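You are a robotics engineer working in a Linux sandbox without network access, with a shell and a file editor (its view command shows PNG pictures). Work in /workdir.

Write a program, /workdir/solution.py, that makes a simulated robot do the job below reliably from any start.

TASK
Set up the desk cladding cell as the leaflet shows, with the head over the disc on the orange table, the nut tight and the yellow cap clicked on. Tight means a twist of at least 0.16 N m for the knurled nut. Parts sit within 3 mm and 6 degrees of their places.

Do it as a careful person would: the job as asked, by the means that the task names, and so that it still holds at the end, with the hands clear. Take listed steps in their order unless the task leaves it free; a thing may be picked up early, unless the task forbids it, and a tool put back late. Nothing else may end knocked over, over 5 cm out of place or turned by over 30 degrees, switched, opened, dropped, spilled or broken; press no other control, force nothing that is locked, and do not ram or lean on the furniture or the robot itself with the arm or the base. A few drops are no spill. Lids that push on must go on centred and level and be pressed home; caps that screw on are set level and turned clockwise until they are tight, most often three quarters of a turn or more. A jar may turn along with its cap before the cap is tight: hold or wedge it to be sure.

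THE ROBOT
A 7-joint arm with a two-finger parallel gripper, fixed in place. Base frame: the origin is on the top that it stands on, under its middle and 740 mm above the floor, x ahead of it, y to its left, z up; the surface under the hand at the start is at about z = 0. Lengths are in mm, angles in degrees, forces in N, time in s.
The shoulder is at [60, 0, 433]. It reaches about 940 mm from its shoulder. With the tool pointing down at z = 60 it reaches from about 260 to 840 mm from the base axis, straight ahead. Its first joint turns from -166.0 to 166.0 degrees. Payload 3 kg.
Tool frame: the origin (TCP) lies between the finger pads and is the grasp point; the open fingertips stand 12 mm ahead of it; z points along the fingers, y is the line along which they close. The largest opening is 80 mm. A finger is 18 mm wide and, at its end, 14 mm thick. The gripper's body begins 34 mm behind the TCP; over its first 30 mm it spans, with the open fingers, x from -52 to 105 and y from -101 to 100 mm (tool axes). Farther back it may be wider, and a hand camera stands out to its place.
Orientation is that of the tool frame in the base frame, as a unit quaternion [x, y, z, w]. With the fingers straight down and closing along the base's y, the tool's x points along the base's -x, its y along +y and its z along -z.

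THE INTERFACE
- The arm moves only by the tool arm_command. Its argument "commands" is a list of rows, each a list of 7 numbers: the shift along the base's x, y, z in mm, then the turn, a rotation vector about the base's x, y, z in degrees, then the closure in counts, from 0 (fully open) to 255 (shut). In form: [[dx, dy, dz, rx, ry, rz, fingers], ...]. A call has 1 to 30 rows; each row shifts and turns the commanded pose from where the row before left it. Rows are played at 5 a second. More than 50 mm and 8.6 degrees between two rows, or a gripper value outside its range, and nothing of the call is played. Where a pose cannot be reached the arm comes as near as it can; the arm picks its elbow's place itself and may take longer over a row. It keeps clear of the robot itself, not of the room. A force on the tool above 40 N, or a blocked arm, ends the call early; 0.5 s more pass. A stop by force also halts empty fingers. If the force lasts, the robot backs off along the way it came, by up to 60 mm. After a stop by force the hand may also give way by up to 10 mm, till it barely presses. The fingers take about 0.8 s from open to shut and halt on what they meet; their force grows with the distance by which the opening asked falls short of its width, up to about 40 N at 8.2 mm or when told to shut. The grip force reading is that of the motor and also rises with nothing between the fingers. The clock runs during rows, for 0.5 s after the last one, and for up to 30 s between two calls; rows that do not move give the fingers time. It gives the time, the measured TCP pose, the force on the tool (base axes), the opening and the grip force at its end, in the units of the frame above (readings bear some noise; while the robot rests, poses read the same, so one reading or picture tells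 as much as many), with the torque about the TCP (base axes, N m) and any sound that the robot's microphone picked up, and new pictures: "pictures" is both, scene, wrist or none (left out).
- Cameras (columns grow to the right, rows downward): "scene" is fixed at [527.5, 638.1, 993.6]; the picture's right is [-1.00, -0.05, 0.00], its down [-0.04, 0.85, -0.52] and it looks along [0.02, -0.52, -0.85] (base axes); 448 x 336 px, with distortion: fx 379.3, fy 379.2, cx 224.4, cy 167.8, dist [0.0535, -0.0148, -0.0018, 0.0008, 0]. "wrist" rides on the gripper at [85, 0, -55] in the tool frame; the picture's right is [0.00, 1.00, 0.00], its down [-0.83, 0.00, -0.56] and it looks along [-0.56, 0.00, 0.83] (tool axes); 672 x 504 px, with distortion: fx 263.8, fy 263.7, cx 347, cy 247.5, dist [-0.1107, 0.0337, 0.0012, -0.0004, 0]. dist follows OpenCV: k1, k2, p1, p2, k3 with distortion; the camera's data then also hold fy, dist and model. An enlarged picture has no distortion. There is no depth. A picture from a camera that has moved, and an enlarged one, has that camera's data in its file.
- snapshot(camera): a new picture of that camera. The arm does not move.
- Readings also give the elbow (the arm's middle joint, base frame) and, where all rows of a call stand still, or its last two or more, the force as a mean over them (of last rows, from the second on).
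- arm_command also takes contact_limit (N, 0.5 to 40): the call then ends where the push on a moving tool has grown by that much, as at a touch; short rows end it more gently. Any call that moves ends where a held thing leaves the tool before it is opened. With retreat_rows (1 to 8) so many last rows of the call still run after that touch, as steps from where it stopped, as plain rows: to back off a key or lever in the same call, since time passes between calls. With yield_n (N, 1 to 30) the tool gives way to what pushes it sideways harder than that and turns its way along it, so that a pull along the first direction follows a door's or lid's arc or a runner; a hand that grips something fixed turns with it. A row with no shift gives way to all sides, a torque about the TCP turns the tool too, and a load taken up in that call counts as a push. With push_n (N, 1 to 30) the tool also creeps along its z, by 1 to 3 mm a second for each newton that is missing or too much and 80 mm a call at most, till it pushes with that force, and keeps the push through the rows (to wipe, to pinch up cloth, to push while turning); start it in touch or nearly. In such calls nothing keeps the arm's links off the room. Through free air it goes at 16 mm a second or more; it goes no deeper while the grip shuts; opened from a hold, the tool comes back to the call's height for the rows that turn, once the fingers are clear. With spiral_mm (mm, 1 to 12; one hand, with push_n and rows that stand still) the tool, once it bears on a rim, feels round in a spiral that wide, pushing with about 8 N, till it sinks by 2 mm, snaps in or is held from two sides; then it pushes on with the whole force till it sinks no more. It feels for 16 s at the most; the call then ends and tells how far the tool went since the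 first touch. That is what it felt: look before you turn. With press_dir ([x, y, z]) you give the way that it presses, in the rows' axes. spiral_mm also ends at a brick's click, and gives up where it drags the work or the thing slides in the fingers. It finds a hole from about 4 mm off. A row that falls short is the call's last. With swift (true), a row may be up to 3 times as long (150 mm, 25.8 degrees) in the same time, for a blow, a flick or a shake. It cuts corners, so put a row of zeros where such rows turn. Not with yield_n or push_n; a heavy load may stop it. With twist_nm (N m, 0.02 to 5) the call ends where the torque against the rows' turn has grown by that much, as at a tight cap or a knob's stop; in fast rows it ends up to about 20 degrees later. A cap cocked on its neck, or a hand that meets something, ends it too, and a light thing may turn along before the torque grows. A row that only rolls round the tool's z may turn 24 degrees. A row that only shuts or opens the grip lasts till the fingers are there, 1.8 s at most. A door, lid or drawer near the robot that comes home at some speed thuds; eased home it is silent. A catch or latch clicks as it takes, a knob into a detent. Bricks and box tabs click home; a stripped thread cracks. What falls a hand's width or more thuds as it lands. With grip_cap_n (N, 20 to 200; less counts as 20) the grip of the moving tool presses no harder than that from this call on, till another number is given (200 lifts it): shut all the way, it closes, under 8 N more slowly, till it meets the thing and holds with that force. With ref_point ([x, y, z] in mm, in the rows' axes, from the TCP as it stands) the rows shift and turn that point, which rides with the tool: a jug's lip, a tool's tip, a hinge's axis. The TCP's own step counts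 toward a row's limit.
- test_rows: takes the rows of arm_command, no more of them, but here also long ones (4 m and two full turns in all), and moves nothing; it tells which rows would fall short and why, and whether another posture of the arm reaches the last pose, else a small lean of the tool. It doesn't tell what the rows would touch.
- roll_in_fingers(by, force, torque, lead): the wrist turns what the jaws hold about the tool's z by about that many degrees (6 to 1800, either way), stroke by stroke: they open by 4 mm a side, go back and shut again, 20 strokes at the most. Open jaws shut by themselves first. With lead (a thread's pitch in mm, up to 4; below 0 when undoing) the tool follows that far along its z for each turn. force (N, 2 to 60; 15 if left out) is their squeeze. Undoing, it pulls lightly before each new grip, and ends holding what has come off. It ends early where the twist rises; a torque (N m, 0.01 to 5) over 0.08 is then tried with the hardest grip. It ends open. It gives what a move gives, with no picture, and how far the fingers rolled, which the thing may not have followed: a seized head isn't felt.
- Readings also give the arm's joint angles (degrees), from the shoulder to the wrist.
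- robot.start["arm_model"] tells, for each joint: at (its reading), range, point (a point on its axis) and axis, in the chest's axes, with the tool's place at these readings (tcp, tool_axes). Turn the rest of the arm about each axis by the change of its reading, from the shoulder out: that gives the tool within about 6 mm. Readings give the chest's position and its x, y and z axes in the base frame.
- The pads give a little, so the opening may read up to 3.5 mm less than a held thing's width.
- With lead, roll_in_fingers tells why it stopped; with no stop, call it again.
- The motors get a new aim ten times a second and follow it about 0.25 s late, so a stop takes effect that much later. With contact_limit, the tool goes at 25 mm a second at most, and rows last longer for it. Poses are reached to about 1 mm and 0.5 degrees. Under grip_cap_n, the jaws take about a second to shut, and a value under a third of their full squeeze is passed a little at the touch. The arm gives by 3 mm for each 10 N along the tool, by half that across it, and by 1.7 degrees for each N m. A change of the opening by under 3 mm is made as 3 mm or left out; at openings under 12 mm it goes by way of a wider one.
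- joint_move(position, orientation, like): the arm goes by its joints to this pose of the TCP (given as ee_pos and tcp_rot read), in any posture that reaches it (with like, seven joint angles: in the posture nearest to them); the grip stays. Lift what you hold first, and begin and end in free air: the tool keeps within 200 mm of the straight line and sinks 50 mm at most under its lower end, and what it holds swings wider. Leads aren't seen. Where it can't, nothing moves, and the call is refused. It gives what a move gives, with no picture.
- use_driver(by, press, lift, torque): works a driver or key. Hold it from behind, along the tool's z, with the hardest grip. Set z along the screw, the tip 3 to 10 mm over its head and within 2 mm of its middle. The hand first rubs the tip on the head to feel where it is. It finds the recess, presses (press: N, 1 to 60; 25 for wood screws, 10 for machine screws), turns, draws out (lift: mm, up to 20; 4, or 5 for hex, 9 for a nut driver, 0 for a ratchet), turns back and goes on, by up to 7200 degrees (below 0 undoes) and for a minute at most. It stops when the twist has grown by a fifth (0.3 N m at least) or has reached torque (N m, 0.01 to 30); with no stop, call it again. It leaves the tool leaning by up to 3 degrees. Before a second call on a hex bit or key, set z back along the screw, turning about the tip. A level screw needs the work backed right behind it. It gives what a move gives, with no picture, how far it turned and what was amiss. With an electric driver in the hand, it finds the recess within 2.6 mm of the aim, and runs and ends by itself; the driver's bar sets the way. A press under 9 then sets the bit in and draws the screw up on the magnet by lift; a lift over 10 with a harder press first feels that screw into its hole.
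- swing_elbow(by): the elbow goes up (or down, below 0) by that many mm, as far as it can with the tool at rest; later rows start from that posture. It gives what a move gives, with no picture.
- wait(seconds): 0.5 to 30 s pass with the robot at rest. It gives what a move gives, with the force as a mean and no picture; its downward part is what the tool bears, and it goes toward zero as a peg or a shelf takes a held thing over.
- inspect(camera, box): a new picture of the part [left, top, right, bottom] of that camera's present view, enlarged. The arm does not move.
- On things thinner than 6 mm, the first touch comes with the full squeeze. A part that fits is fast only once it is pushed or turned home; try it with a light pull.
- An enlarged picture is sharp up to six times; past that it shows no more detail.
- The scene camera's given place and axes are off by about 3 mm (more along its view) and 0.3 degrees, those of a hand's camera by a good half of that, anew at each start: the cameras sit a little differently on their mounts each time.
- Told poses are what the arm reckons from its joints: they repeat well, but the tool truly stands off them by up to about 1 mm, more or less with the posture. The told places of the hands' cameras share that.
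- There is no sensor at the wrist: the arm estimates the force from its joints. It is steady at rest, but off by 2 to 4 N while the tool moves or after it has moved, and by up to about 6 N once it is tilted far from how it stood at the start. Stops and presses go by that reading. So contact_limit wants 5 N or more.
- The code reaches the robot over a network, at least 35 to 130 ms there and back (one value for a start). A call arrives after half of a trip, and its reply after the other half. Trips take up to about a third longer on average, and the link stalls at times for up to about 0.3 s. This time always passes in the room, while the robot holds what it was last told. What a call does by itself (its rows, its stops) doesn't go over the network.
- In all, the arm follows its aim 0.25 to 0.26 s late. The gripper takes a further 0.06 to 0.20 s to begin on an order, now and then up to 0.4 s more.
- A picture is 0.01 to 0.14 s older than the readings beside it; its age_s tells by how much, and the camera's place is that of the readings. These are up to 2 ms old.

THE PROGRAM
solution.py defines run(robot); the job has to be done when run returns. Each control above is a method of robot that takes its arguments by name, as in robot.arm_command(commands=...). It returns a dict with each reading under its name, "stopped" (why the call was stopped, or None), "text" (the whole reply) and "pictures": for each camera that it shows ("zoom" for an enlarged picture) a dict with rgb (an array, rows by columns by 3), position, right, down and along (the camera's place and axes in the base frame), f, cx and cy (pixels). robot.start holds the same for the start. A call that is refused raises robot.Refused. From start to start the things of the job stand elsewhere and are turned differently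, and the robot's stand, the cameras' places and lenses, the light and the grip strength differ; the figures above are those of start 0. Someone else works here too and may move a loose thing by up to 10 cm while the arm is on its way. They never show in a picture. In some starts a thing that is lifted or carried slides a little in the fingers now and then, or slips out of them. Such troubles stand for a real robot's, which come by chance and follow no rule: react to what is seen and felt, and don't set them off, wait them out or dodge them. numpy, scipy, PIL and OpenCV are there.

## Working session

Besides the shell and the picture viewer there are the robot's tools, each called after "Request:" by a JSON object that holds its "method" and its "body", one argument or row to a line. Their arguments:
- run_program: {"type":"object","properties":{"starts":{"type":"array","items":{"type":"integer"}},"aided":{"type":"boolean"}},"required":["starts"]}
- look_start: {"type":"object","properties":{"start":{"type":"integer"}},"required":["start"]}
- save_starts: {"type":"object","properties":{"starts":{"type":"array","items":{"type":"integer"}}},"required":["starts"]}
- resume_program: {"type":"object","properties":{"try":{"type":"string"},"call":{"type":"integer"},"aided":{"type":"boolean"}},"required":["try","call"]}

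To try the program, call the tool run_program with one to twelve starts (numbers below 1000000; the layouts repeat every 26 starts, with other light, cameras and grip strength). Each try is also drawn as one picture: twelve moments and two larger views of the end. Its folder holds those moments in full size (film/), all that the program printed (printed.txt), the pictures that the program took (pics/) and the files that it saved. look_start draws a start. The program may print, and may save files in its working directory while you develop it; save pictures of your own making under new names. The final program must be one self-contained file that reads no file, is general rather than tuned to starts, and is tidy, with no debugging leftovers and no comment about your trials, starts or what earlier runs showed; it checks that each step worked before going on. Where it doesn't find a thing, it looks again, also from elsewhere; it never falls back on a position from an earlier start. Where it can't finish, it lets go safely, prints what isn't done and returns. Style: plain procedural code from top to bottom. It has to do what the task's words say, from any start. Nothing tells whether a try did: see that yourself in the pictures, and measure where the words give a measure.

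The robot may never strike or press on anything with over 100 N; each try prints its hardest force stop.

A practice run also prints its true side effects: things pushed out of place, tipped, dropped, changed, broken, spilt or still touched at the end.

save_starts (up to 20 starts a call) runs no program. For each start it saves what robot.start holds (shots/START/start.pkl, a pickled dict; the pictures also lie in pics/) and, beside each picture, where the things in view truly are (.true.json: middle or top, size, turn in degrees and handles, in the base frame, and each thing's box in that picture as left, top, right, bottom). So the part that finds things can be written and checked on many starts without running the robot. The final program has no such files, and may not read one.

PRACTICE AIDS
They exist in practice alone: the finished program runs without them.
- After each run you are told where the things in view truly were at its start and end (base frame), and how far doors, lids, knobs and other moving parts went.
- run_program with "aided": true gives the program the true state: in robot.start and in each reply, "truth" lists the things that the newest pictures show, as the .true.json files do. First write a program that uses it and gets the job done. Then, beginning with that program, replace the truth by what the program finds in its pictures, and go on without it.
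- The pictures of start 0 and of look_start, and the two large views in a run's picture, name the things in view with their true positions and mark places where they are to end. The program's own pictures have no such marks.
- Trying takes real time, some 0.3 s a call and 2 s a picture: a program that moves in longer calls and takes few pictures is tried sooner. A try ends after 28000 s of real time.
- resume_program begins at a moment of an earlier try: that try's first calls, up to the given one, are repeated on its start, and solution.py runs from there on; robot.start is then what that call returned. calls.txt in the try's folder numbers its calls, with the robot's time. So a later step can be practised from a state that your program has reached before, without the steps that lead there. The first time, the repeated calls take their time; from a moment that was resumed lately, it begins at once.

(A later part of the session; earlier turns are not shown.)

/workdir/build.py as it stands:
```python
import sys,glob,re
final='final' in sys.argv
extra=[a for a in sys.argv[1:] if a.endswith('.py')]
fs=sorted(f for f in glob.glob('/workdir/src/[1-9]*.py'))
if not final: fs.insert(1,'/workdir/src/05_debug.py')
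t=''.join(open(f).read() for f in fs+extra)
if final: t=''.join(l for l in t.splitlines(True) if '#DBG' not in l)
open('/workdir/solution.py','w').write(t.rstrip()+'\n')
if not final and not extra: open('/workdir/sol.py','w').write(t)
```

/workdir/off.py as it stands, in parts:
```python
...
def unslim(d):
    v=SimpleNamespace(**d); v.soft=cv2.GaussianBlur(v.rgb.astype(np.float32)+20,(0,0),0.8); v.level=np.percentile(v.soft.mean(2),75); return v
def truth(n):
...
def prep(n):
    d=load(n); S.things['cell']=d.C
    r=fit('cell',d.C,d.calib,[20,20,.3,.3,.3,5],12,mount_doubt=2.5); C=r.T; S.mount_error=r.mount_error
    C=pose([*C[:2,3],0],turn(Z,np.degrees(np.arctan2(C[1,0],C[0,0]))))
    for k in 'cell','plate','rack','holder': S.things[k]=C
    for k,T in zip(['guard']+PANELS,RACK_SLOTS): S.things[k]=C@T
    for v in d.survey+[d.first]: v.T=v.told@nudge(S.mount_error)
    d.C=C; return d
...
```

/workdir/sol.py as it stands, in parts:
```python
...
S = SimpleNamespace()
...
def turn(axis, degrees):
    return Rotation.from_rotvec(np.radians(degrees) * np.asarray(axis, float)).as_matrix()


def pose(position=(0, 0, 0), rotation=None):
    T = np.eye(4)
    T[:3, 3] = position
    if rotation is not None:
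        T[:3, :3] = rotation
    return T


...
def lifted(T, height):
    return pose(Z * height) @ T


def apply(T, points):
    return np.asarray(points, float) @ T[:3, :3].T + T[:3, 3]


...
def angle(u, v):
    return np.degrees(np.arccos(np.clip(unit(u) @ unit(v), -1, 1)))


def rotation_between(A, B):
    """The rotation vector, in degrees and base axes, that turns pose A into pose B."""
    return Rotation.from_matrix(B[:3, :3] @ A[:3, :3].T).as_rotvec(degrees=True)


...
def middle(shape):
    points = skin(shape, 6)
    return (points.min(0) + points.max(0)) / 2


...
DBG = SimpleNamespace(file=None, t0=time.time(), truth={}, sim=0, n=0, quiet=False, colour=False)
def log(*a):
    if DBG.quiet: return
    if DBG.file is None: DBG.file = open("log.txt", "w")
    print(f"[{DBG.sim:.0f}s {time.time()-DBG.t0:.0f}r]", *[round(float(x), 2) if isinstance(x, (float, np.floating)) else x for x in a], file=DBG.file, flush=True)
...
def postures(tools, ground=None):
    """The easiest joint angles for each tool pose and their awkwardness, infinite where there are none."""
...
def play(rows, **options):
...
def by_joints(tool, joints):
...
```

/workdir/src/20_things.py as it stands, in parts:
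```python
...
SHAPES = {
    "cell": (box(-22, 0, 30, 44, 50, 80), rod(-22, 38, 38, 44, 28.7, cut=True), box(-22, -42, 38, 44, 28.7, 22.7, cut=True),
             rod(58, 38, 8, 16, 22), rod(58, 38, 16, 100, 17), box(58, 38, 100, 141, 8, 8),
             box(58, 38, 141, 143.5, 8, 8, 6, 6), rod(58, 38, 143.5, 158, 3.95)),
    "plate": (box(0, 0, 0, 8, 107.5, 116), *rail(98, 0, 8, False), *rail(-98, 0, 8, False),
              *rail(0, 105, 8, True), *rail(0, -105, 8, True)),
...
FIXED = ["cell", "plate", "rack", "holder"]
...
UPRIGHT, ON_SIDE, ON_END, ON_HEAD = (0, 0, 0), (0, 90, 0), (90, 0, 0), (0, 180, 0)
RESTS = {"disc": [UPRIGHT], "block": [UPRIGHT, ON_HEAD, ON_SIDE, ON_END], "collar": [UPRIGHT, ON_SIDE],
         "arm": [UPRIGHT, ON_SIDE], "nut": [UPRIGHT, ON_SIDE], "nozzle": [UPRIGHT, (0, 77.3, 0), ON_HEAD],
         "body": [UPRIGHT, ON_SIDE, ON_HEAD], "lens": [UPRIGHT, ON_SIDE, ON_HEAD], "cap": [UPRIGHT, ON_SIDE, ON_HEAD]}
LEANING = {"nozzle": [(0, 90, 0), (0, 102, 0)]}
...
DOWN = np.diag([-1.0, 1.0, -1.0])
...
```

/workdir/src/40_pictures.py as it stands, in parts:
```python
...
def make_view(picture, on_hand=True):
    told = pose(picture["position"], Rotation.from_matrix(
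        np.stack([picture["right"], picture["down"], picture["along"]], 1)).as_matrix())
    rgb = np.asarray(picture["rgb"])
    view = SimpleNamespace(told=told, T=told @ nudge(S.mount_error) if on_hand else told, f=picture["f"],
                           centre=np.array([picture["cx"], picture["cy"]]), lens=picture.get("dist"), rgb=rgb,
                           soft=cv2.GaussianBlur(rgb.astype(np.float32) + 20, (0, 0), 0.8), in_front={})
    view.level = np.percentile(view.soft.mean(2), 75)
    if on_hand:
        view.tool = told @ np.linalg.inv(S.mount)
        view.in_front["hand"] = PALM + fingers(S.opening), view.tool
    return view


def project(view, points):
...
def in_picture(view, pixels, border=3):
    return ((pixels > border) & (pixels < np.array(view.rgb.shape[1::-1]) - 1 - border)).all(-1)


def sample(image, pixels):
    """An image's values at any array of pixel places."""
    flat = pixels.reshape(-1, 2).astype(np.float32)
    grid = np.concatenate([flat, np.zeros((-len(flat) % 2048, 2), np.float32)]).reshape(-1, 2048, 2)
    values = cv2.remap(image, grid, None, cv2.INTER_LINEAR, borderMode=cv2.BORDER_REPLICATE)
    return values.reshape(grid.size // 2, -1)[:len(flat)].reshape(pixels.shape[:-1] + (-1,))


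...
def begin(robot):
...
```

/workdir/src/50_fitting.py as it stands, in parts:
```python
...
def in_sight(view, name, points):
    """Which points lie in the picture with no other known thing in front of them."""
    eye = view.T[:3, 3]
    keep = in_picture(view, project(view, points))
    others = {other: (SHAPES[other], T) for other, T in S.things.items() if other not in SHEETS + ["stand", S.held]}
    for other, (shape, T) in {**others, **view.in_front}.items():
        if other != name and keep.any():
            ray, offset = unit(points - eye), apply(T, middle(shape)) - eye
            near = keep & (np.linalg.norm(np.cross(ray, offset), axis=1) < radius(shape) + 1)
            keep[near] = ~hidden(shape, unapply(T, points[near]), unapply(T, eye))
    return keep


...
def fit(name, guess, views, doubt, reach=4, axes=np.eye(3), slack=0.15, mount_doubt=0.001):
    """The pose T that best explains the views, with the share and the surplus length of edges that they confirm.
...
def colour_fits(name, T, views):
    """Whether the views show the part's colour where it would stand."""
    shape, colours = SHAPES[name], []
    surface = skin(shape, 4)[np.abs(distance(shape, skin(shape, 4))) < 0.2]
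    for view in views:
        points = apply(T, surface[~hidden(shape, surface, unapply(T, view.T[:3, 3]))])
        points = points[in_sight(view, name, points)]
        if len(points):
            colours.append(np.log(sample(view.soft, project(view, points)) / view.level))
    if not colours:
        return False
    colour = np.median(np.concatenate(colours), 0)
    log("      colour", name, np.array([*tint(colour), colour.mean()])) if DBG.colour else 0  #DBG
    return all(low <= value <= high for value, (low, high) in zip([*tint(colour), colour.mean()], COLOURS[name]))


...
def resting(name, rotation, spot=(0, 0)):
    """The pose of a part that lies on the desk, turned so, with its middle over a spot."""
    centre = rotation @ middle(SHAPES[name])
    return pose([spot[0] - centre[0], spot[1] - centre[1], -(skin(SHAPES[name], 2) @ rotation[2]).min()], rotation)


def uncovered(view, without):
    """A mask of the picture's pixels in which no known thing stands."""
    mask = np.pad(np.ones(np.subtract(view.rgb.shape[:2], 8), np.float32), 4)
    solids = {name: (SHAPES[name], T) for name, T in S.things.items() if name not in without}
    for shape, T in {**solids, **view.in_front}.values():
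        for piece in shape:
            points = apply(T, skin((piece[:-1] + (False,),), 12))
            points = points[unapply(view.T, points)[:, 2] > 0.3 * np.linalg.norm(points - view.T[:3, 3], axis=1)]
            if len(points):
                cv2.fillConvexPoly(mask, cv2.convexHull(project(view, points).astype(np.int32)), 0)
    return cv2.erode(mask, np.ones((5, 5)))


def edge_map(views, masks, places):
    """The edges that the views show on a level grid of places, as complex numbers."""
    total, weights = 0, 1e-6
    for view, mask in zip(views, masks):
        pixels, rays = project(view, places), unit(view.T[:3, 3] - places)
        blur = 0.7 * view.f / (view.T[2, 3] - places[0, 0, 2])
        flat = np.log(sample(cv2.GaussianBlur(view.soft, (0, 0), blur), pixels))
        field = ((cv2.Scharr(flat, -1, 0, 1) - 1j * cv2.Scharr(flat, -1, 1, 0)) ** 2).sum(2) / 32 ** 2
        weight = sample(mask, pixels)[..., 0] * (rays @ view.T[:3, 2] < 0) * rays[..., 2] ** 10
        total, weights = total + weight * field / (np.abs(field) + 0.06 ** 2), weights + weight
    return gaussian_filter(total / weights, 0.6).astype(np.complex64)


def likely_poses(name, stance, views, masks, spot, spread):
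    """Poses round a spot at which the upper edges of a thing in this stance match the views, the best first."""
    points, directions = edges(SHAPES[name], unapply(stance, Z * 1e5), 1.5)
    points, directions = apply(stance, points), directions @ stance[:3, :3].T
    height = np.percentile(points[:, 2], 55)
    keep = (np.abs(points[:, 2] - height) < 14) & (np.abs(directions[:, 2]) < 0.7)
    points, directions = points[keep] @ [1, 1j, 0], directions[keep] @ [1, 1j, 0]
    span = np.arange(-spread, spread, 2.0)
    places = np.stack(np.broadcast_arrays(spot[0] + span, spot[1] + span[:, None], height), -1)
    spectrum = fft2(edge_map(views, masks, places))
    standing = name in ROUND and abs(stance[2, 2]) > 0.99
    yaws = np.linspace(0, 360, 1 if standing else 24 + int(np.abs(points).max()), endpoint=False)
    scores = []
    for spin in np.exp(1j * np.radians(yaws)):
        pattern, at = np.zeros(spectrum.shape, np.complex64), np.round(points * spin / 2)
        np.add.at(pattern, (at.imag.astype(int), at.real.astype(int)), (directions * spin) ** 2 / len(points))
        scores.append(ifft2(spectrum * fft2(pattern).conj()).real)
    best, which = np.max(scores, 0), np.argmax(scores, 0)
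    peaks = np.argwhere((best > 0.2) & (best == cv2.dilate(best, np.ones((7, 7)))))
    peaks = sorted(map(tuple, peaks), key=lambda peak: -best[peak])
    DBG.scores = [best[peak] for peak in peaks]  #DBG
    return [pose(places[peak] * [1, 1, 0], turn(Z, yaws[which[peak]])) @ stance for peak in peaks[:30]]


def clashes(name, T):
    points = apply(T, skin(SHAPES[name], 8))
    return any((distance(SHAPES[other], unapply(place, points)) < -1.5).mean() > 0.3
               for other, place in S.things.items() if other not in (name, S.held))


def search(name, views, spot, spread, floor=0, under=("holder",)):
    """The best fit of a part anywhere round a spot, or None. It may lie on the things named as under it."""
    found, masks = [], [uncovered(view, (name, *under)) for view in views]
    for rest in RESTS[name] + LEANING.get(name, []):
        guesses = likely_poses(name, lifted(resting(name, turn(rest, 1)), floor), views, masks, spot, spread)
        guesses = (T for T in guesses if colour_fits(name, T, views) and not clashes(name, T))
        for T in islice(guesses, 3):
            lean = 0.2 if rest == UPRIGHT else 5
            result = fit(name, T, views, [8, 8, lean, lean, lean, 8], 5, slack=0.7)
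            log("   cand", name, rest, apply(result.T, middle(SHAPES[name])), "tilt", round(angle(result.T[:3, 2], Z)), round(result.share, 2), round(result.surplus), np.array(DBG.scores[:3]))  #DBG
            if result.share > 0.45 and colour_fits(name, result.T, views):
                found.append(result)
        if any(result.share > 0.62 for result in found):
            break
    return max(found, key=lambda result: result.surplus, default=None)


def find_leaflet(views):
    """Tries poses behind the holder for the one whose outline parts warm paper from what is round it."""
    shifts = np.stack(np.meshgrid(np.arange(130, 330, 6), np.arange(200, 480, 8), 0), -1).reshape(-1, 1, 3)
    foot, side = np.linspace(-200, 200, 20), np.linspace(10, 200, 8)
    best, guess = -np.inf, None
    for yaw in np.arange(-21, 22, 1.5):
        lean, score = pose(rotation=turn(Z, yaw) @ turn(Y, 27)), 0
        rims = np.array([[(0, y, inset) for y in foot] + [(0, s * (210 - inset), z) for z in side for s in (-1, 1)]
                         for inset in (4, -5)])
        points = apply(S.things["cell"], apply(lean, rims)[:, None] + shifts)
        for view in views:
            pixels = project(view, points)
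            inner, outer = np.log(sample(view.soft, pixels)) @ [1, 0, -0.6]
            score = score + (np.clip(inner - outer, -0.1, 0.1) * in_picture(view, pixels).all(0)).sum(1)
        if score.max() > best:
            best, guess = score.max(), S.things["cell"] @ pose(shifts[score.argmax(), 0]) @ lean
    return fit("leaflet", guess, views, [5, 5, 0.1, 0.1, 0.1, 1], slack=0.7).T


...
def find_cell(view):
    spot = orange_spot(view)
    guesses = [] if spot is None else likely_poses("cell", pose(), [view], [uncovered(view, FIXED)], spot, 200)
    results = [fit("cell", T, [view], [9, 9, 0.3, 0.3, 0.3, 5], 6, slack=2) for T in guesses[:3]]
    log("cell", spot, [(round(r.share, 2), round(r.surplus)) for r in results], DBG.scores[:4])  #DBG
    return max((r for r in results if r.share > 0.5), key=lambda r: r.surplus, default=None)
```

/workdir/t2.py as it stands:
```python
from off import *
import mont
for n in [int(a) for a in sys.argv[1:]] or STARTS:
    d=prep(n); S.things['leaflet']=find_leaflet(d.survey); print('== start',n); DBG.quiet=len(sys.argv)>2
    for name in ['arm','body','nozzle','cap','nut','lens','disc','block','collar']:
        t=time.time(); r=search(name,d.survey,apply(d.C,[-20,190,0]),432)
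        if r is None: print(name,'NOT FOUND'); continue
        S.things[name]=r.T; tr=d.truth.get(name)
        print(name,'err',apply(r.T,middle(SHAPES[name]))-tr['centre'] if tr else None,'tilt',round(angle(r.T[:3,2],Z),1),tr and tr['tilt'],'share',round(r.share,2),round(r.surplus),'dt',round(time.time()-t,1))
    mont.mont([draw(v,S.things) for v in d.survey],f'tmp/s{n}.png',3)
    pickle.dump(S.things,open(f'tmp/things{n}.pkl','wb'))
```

```bash
cd /workdir && python3 - <<'EOF'
p='src/50_fitting.py'; t=open(p).read()
a=t.index('def search('); b=t.index('def find_leaflet')
t=t[:a]+'''def search(name, views, spot, spread, floor=0, under=()):
    """The best fit of a part anywhere round a spot, or None. It may lie on the things named as under it."""
    found = []
    for rest in RESTS[name] + LEANING.get(name, []):
        masked = [uncovered(view, (name, *under, "holder" if rest == UPRIGHT else "")) for view in views]
        guesses = likely_poses(name, lifted(resting(name, turn(rest, 1)), floor), masked, spot, spread)
        for T in islice((T for T in guesses if colour_fits(name, T, views) and not clashes(name, T)), 3):
            lean = 0.3 if rest == UPRIGHT else 5
            result = fit(name, T, masked, [8, 8, lean, lean, lean, 8], 5, slack=0.7)
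            log("   cand", name, rest, apply(result.T, middle(SHAPES[name])), "tilt", round(angle(result.T[:3, 2], Z)), round(result.share, 2), round(result.surplus), np.array(DBG.scores[:3]))  #DBG
            if result.share > 0.45 and colour_fits(name, result.T, views):
                found.append(result)
        if rest == UPRIGHT and any(result.share > 0.52 for result in found):
            break
    return max(found, key=lambda result: result.surplus, default=None)


'''+t[b:]
t=t.replace('''"""A mask of the picture's pixels in which no known thing stands."""''','''"""The view, with a mask of the pixels in which no known thing stands."""''')
t=t.replace("    return cv2.erode(mask, np.ones((5, 5)))",'''    return SimpleNamespace(**{**vars(view), "mask": cv2.erode(mask, np.ones((7, 7)))})''')
t=t.replace("def edge_map(views, masks, places)","def edge_map(views, places)").replace("for view, mask in zip(views, masks):","for view in views:").replace("sample(mask, pixels)","sample(view.mask, pixels)")
t=t.replace("views, masks, spot","views, spot").replace("edge_map(views, masks, places)","edge_map(views, places)").replace("[view], [uncovered(view, FIXED)], spot","[uncovered(view, FIXED)], spot")
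t=t.replace("""    keep = in_picture(view, project(view, points))
    others""","""    pixels = project(view, points)
    keep = in_picture(view, pixels)
    if view.mask is not None and keep.any():
        keep &= sample(view.mask, pixels)[:, 0] > 0.5
    others""")
open(p,'w').write(t)
p='src/40_pictures.py'; t=open(p).read()
t=t.replace("in_front={})","in_front={}, mask=None)")
open(p,'w').write(t)
p='off.py'; t=open(p).read()
t=t.replace("75); return v","75); v.mask=None; return v")
open(p,'w').write(t)
EOF
cat > e4.py <<'EOF'


def run(robot):
    begin(robot)
    DBG.quiet=True
    out=[]
    def show(tag,A):
        DBG.quiet=False; log(tag,S.tool[:3,3]-A[:3,3],rotation_between(A,S.tool),S.force); DBG.quiet=True
    A=pose([480,0,330],DOWN); q,_=postures([A]); by_joints(A,q[0]); show('jm',A)
    def go(d,n=1,extra=0,**o):
        nonlocal A
        A=pose(d)@A; r=play([np.r_[d,0,0,0]/n]*n+[np.zeros(6)]*extra,**o); return r
    go([0,0,0]); show('zero',A)
    for k in range(6):
        go(np.array([10,0,0])*(-1)**k); show('x10',A)
    for k in range(6):
        go(np.array([0,10,0])*(-1)**k); show('y10',A)
    for k in range(4):
        go(np.array([0,10,0])*(-1)**k,5,5); show('y10slow',A)
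    for k in range(8):
        go([0,0,-2]); show('z2',A)
    for k in range(8):
        go([.2,0,0]); show('x.2',A)
    for k in range(8):
        go([0,.2,0]); show('y.2',A)
    for k in range(4):
        r=go(np.array([0,0,-20])*(-1)**k,5,contact_limit=6); show('cl',A)
    DBG.quiet=False; log(r['text'])
    r=play([np.r_[50,0,0,0,0,0]]*12); log(r['text'],r['stopped'],list(r.keys()))
EOF
python3 build.py; export OMP_NUM_THREADS=1 OPENBLAS_NUM_THREADS=1; (python3 t2.py 0 1 2 3 4 5 > tmp/a.txt &  python3 t2.py 7 8 9 10 12 15 17 > tmp/b.txt; wait); cat tmp/a.txt tmp/b.txt | awk '/==/{printf "\n%s: ",$3;next}{gsub(/[][]/,"");printf "%s(%.0f t%.0f %s) ",$1,sqrt($3*$3+$4*$4+$5*$5),$7,$10}'; python3 build.py e4.py
```

```text
0: arm(3 t0 0.79) body(2 t0 0.65) nozzle(4 t0 0.66) cap(3 t0 0.58) nut(3 t0 0.69) lens(5 t0 0.53) disc(3 t0 0.65) block(3 t0 0.64) collar(4 t0 0.62) 
1: arm(2 t0 0.83) body(1 t0 0.77) nozzle(1 t0 0.63) cap(2 t0 0.58) nut(2 t0 0.69) lens(2 t0 0.71) disc(1 t0 0.66) block(1 t0 0.66) collar(2 t0 0.59) 
2: arm(1 t0 0.74) body(1 t0 0.7) nozzle(1 t0 0.56) cap(1 t0 0.55) nut(1 t0 0.61) lens(1 t0 0.65) disc(2 t0 0.64) block(1 t0 0.63) collar(2 t0 0.63) 
3: arm(2 t0 0.81) body(2 t0 0.69) nozzle(2 t0 0.64) cap(2 t0 0.63) nut(2 t0 0.65) lens(2 t0 0.69) disc(1 t0 0.63) block(1 t0 0.63) collar(2 t0 0.65) 
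4: arm(2 t0 0.75) body(2 t0 0.6) nozzle(3 t78 0.58) cap(1 t0 0.53) nut(1 t0 0.67) lens(2 t0 0.6) disc(1 t0 0.64) block(1 t0 0.66) collar(2 t0 0.58) 
5: arm(1 t0 0.68) body(1 t0 0.59) nozzle(2 t102 0.54) cap(1 t0 0.53) nut(1 t0 0.65) lens(1 t0 0.64) disc(1 t0 0.6) block(1 t0 0.59) collar(1 t0 0.63) 
7: arm(1 t0 0.82) body(1 t0 0.69) nozzle(1 t0 0.64) cap(1 t0 0.68) nut(1 t0 0.68) lens(1 t0 0.7) disc(1 t0 0.71) block(1 t0 0.59) collar(1 t0 0.61) 
8: arm(3 t0 0.8) body(2 t0 0.71) nozzle(2 t180 0.58) cap(2 t0 0.59) nut(2 t0 0.69) lens(2 t0 0.66) disc(2 t0 0.66) block(1 t1 0.61) collar(1 t0 0.59) 
9: arm(2 t0 0.72) body(1 t0 0.74) nozzle(2 t0 0.58) cap(0 t0 0.56) nut(1 t0 0.63) lens(1 t0 0.69) disc(1 t0 0.65) block(2 t0 0.66) collar(1 t0 0.54) 
10: arm(1 t0 0.78) body(2 t0 0.62) nozzle(1 t0 0.6) cap(2 t0 0.55) nut(1 t0 0.65) lens(1 t0 0.58) disc(1 t0 0.67) block(1 t0 0.62) collar(1 t0 0.59) 
12: arm(1 t0 0.71) body(1 t0 0.7) nozzle(0 t0 0.64) cap(1 t0 0.62) nut(1 t0 0.7) lens(1 t0 0.64) disc(1 t0 0.6) block(1 t0 0.69) collar(0 t0 0.61) 
15: arm(1 t0 0.87) body(1 t0 0.71) nozzle(2 t0 0.6) cap(1 t0 0.66) nut(1 t0 0.66) lens(2 t0 0.75) disc(2 t0 0.74) block(1 t1 0.65) collar(2 t0 0.57) 
17: arm(1 t0 0.7) body(1 t1 0.63) nozzle(0 t0 0.54) cap(0 t0 0.57) nut(1 t0 0.56) lens(1 t0 0.65) disc(1 t0 0.65) block(1 t0 0.53) collar(1 t0 0.61) 
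```

Request:
{"method": "run_program", "body": {
  "starts": [0],
  "aided": true
}}

```text
start 0: the program ran to its end; ended at 52 s after 47 calls; force stops 0; side effects: none; picture: runs/008_start0/film.png
truly, at the start (base frame, mm): workpiece disc middle [571.0, 160.0, 9.0], turned 64.0 degrees; small die block middle [788.0, 310.0, 12.0], turned 57.0 degrees; height collar middle [670.0, -109.0, 11.0], turned 56.0 degrees; head arm middle [667.0, 284.0, 11.0], turned 40.0 degrees; powder nozzle middle [588.0, -25.0, 43.0], turned -173.0 degrees; head body middle [483.0, 335.0, 24.0], turned 131.0 degrees; lens barrel middle [663.0, 83.0, 26.0], turned -135.0 degrees; green screen panel middle [277.0, -182.0, 69.0], turned -45.0 degrees; green screen panel middle [238.0, -222.0, 69.0], turned -45.0 degrees; green screen panel middle [317.0, -143.0, 69.0], turned -45.0 degrees; gold spatter guard middle [356.0, -103.0, 32.0], turned -45.0 degrees; knurled nut middle [580.0, 247.0, 8.0], turned -36.0 degrees; yellow dust cap middle [367.0, 295.0, 8.0], turned 176.0 degrees
truly, at the end (base frame, mm): workpiece disc middle [571.0, 160.0, 9.0], turned 64.0 degrees; small die block middle [788.0, 310.0, 12.0], turned 57.0 degrees; height collar middle [670.0, -109.0, 11.0], turned 56.0 degrees; head arm middle [667.0, 284.0, 11.0], turned 40.0 degrees; powder nozzle middle [588.0, -25.0, 43.0], turned -173.0 degrees; head body middle [483.0, 335.0, 24.0], turned 131.0 degrees; lens barrel middle [663.0, 83.0, 26.0], turned -135.0 degrees; green screen panel middle [277.0, -182.0, 69.0], turned -45.0 degrees; green screen panel middle [238.0, -222.0, 69.0], turned -45.0 degrees; green screen panel middle [317.0, -143.0, 69.0], turned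 -45.0 degrees; gold spatter guard middle [356.0, -103.0, 32.0], turned -45.0 degrees; knurled nut middle [580.0, 247.0, 8.0], turned -36.0 degrees; yellow dust cap middle [367.0, 295.0, 8.0], turned 176.0 degrees; leaflet middle [919.0, 30.0, 133.0], turned -136.0 degrees
```

```bash
cd /workdir && cut -c1-400 runs/008_start0/log.txt
```

```text
[0s 0r]    . [483.7, -152.7, 410.3] F [0.0, 0.0, 0.0] op 79.9 0.0 q [ -2 -16 -17 139  -6  57 -16]
[1s 1r] jm [-0.2  0.2  0.2] [-0.23 -0.11  0.  ] [ 0.2 -0.7 -1.1]
[2s 2r] zero [-0.2  0.1  0.1] [ 0.   -0.11  0.11] [ 0.1 -0.7 -1.1]
[3s 2r] x10 [-0.5 -0.6  0.3] [ 0.   -0.11  0.11] [-0.6 -0.3 -0.3]
[4s 2r] x10 [ 0.  -0.3  0. ] [ 0.   -0.23  0.  ] [-0.3 -0.7 -0.6]
[5s 3r] x10 [-0.2  0.3  0. ] [-0.11 -0.11  0.11] [-1.1 -0.7 -0.3]
[6s 3r] x10 [-0.2 -0.2 -0.2] [ 0.   -0.23  0.11] [-0.1 -0.4 -0.5]
[6s 4r] x10 [ 0.3  0.4 -0.3] [ 0.   -0.11  0.11] [-1.1  0.   0.4]
[7s 4r] x10 [ 0.2 -0.3 -0.4] [ 0.   -0.23  0.11] [-0.2  0.4  0.1]
[8s 5r] y10 [-0.5 -0.1 -0.2] [-0.11 -0.11  0.11] [-0.5 -0.7  0. ]
[9s 5r] y10 [ 0.1  0.3 -0.3] [ 0.   -0.11  0.11] [ 0.  -0.5 -0.1]
[10s 6r] y10 [-0.3  0.3 -0.4] [-0.11 -0.11  0.11] [-0.4 -1.3  0.2]
[11s 6r] y10 [-0.1 -0.1 -0.3] [ 0.   -0.11  0.11] [-0.1  0.   0.7]
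[12s 7r] y10 [-0.5 -0.2 -0.4] [-0.11 -0.11  0.11] [ 0.2 -0.9 -0.3]
[12s 8r] y10 [-0.1 -0.4 -0.4] [ 0.   -0.11  0.11] [0.3 0.1 0.3]
[15s 9r] y10slow [-0.4  0.2 -0.2] [ 0.   -0.11  0.11] [0.3 0.6 0.5]
[18s 9r] y10slow [-0.1  0.2 -0.2] [ 0.   -0.11  0.11] [0.5 0.7 0.4]
[20s 11r] y10slow [-0.3 -0.1 -0.5] [ 0.   -0.11  0.11] [-0.2  0.   0.3]
[23s 12r] y10slow [ 0.1 -0.1 -0.6] [ 0.   -0.11  0.11] [0.1 0.7 0.3]
[24s 12r] z2 [0.2 0.  0. ] [ 0.   -0.11  0.11] [0.1 0.6 0. ]
[24s 13r] z2 [ 0.2 -0.1 -0.3] [ 0.   -0.11  0.11] [ 0.2 -0.1  0.6]
[25s 14r] z2 [ 0.1 -0.1 -0.5] [ 0.   -0.11  0.11] [0.3 0.2 0.3]
[26s 14r] z2 [ 0.  -0.   0.1] [ 0.   -0.11  0.11] [0.6 0.3 0.7]
[27s 14r] z2 [ 0.  -0.1  0. ] [ 0.   -0.11  0.11] [ 0.7 -0.3  1.2]
[28s 15r] z2 [ 0.3 -0.1 -0.1] [ 0.   -0.11  0.11] [0.3 0.1 1.2]
[29s 15r] z2 [ 0.1 -0.2  0. ] [ 0.   -0.11  0.11] [0.1 0.3 1.4]
[30s 16r] z2 [-0.1 -0.3 -0.2] [ 0.   -0.11  0.11] [0.3 0.4 1.5]
[30s 16r] x.2 [-0.2 -0.2  0. ] [ 0.   -0.11  0.11] [0.5 0.4 1.5]
[31s 17r] x.2 [-0.4 -0.3  0. ] [ 0.   -0.11  0.11] [0.3 0.4 1.5]
[32s 17r] x.2 [-0.6 -0.3  0. ] [ 0.   -0.11  0.11] [0.2 0.3 1.6]
[33s 18r] x.2 [-0.1 -0.1  0. ] [ 0.   -0.11  0.11] [0.  0.6 1.7]
[34s 18r] x.2 [-0.3 -0.1  0.1] [ 0.   -0.11  0.11] [0.1 0.4 1.7]
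[34s 18r] x.2 [-0.5 -0.1  0.1] [ 0.   -0.11  0.11] [0.  0.4 1.7]
[35s 19r] x.2 [ 0.3 -0.1 -0.1] [ 0.   -0.11  0.11] [-0.3  0.4  1.2]
[36s 19r] x.2 [-0.2 -0.1  0. ] [ 0.   -0.11  0.11] [-0.3  0.3  1.4]
[37s 20r] y.2 [-0.2 -0.3  0. ] [ 0.   -0.11  0.11] [-0.2  0.3  1.5]
[38s 20r] y.2 [-0.2 -0.5  0. ] [ 0.   -0.11  0.11] [-0.2  0.4  1.2]
[39s 21r] y.2 [-0.3  0.2 -0.2] [ 0.   -0.11  0.11] [-0.1  0.3  1.1]
[40s 22r] y.2 [-0.3  0.  -0.2] [ 0.   -0.11  0.11] [-0.1  0.5  1.3]
[40s 22r] y.2 [-0.3 -0.3 -0.2] [ 0.   -0.11  0.11] [0.2 0.3 1. ]
[41s 23r] y.2 [-0.3 -0.4 -0.2] [ 0.   -0.11  0.11] [-0.1  0.3  1.3]
[42s 23r] y.2 [-0.3 -0.6 -0.2] [ 0.   -0.11  0.11] [0.  0.6 1. ]
[43s 24r] y.2 [-0.4  0.2 -0.1] [ 0.   -0.11  0.11] [-0.1  0.1  1. ]
[44s 24r] cl [ 0.2  0.3 -0.2] [ 0.   -0.11  0.11] [0.5 0.2 0.9]
[46s 25r] cl [ 0.2  0.2 -0.4] [ 0.   -0.11  0.11] [ 0.3 -0.1  0. ]
[48s 26r] cl [-0.4  0.2  0. ] [ 0.   -0.11  0.11] [1.1 0.5 0.3]
[49s 27r] cl [-0.3  0.2  0.1] [ 0.   -0.11  0.11] [ 0.6 -0.9 -0.5]
[49s 27r] time: 49.3
ee_pos: [481.3, 1.8, 314.1]
tcp_rot: [-0.001, 1.0, 0.0, 0.001]
force: [0.6, -0.9, -0.5]
moment: [0.15, 0.05, -0.09]
opening: 79.9
grip_force: 0.0
joint angles: [-2.4, -11.0, 2.7, 150.5, 0.7, 40.4, -0.4]
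elbow: [81.0, 2.9, 759.1]
joints allow a turn about the tool's z of: [120.0, -210.0]
chest position: [-0.1, -0.1, 432.8]
chest axes: [[1.0, 0.0, 0.0], [0.0, 1.0, 0.0], [0.0, 0.0, 1.0]]
[52s 28r]    . [862.0, 1.4, 314.0] F [-0.7, 0.3, -0.9] op 79.9 0.0 q [ 0 66  2 32 -2 82  0] out of reach, approached as far as the arm can: row 8 (row 8: the arm is stretched; short by 20.0 mm and 0.0 degrees)
[52s 28r] time: 52.2
ee_pos: [862.0, 1.4, 314.0]
tcp_rot: [0.0, 1.0, 0.0, 0.001]
force: [-0.7, 0.3, -0.9]
moment: [-0.02, -0.16, -0.03]
opening: 79.9
grip_force: 0.0
joint angles: [-0.5, 65.6, 1.9, 31.7, -1.7, 82.5, 0.5]
elbow: [382.1, 0.1, 487.9]
out of reach, approached as far as the arm can: row 8 (row 8: the arm is stretched; short by 20.0 mm and 0.0 degrees)
joints allow a turn about the tool's z of: [120.0, -210.0]
chest position: [-0.1, -0.1, 432.8]
chest axes: [[1.0, 0.0, 0.0], [0.0, 1.0, 0.0], [0.0, 0.0, 1.0]] None ['stopped', 'text', 'time', 'ee_pos', 'tcp_rot', 'force', 'moment', 'opening', 'grip_force', 'joint angles', 'elbow', 'out of reach, approached as far as the arm can', "joints allow a turn about the tool's z of", 'chest position', 'chest axes', 'truth', 'pictures']
```

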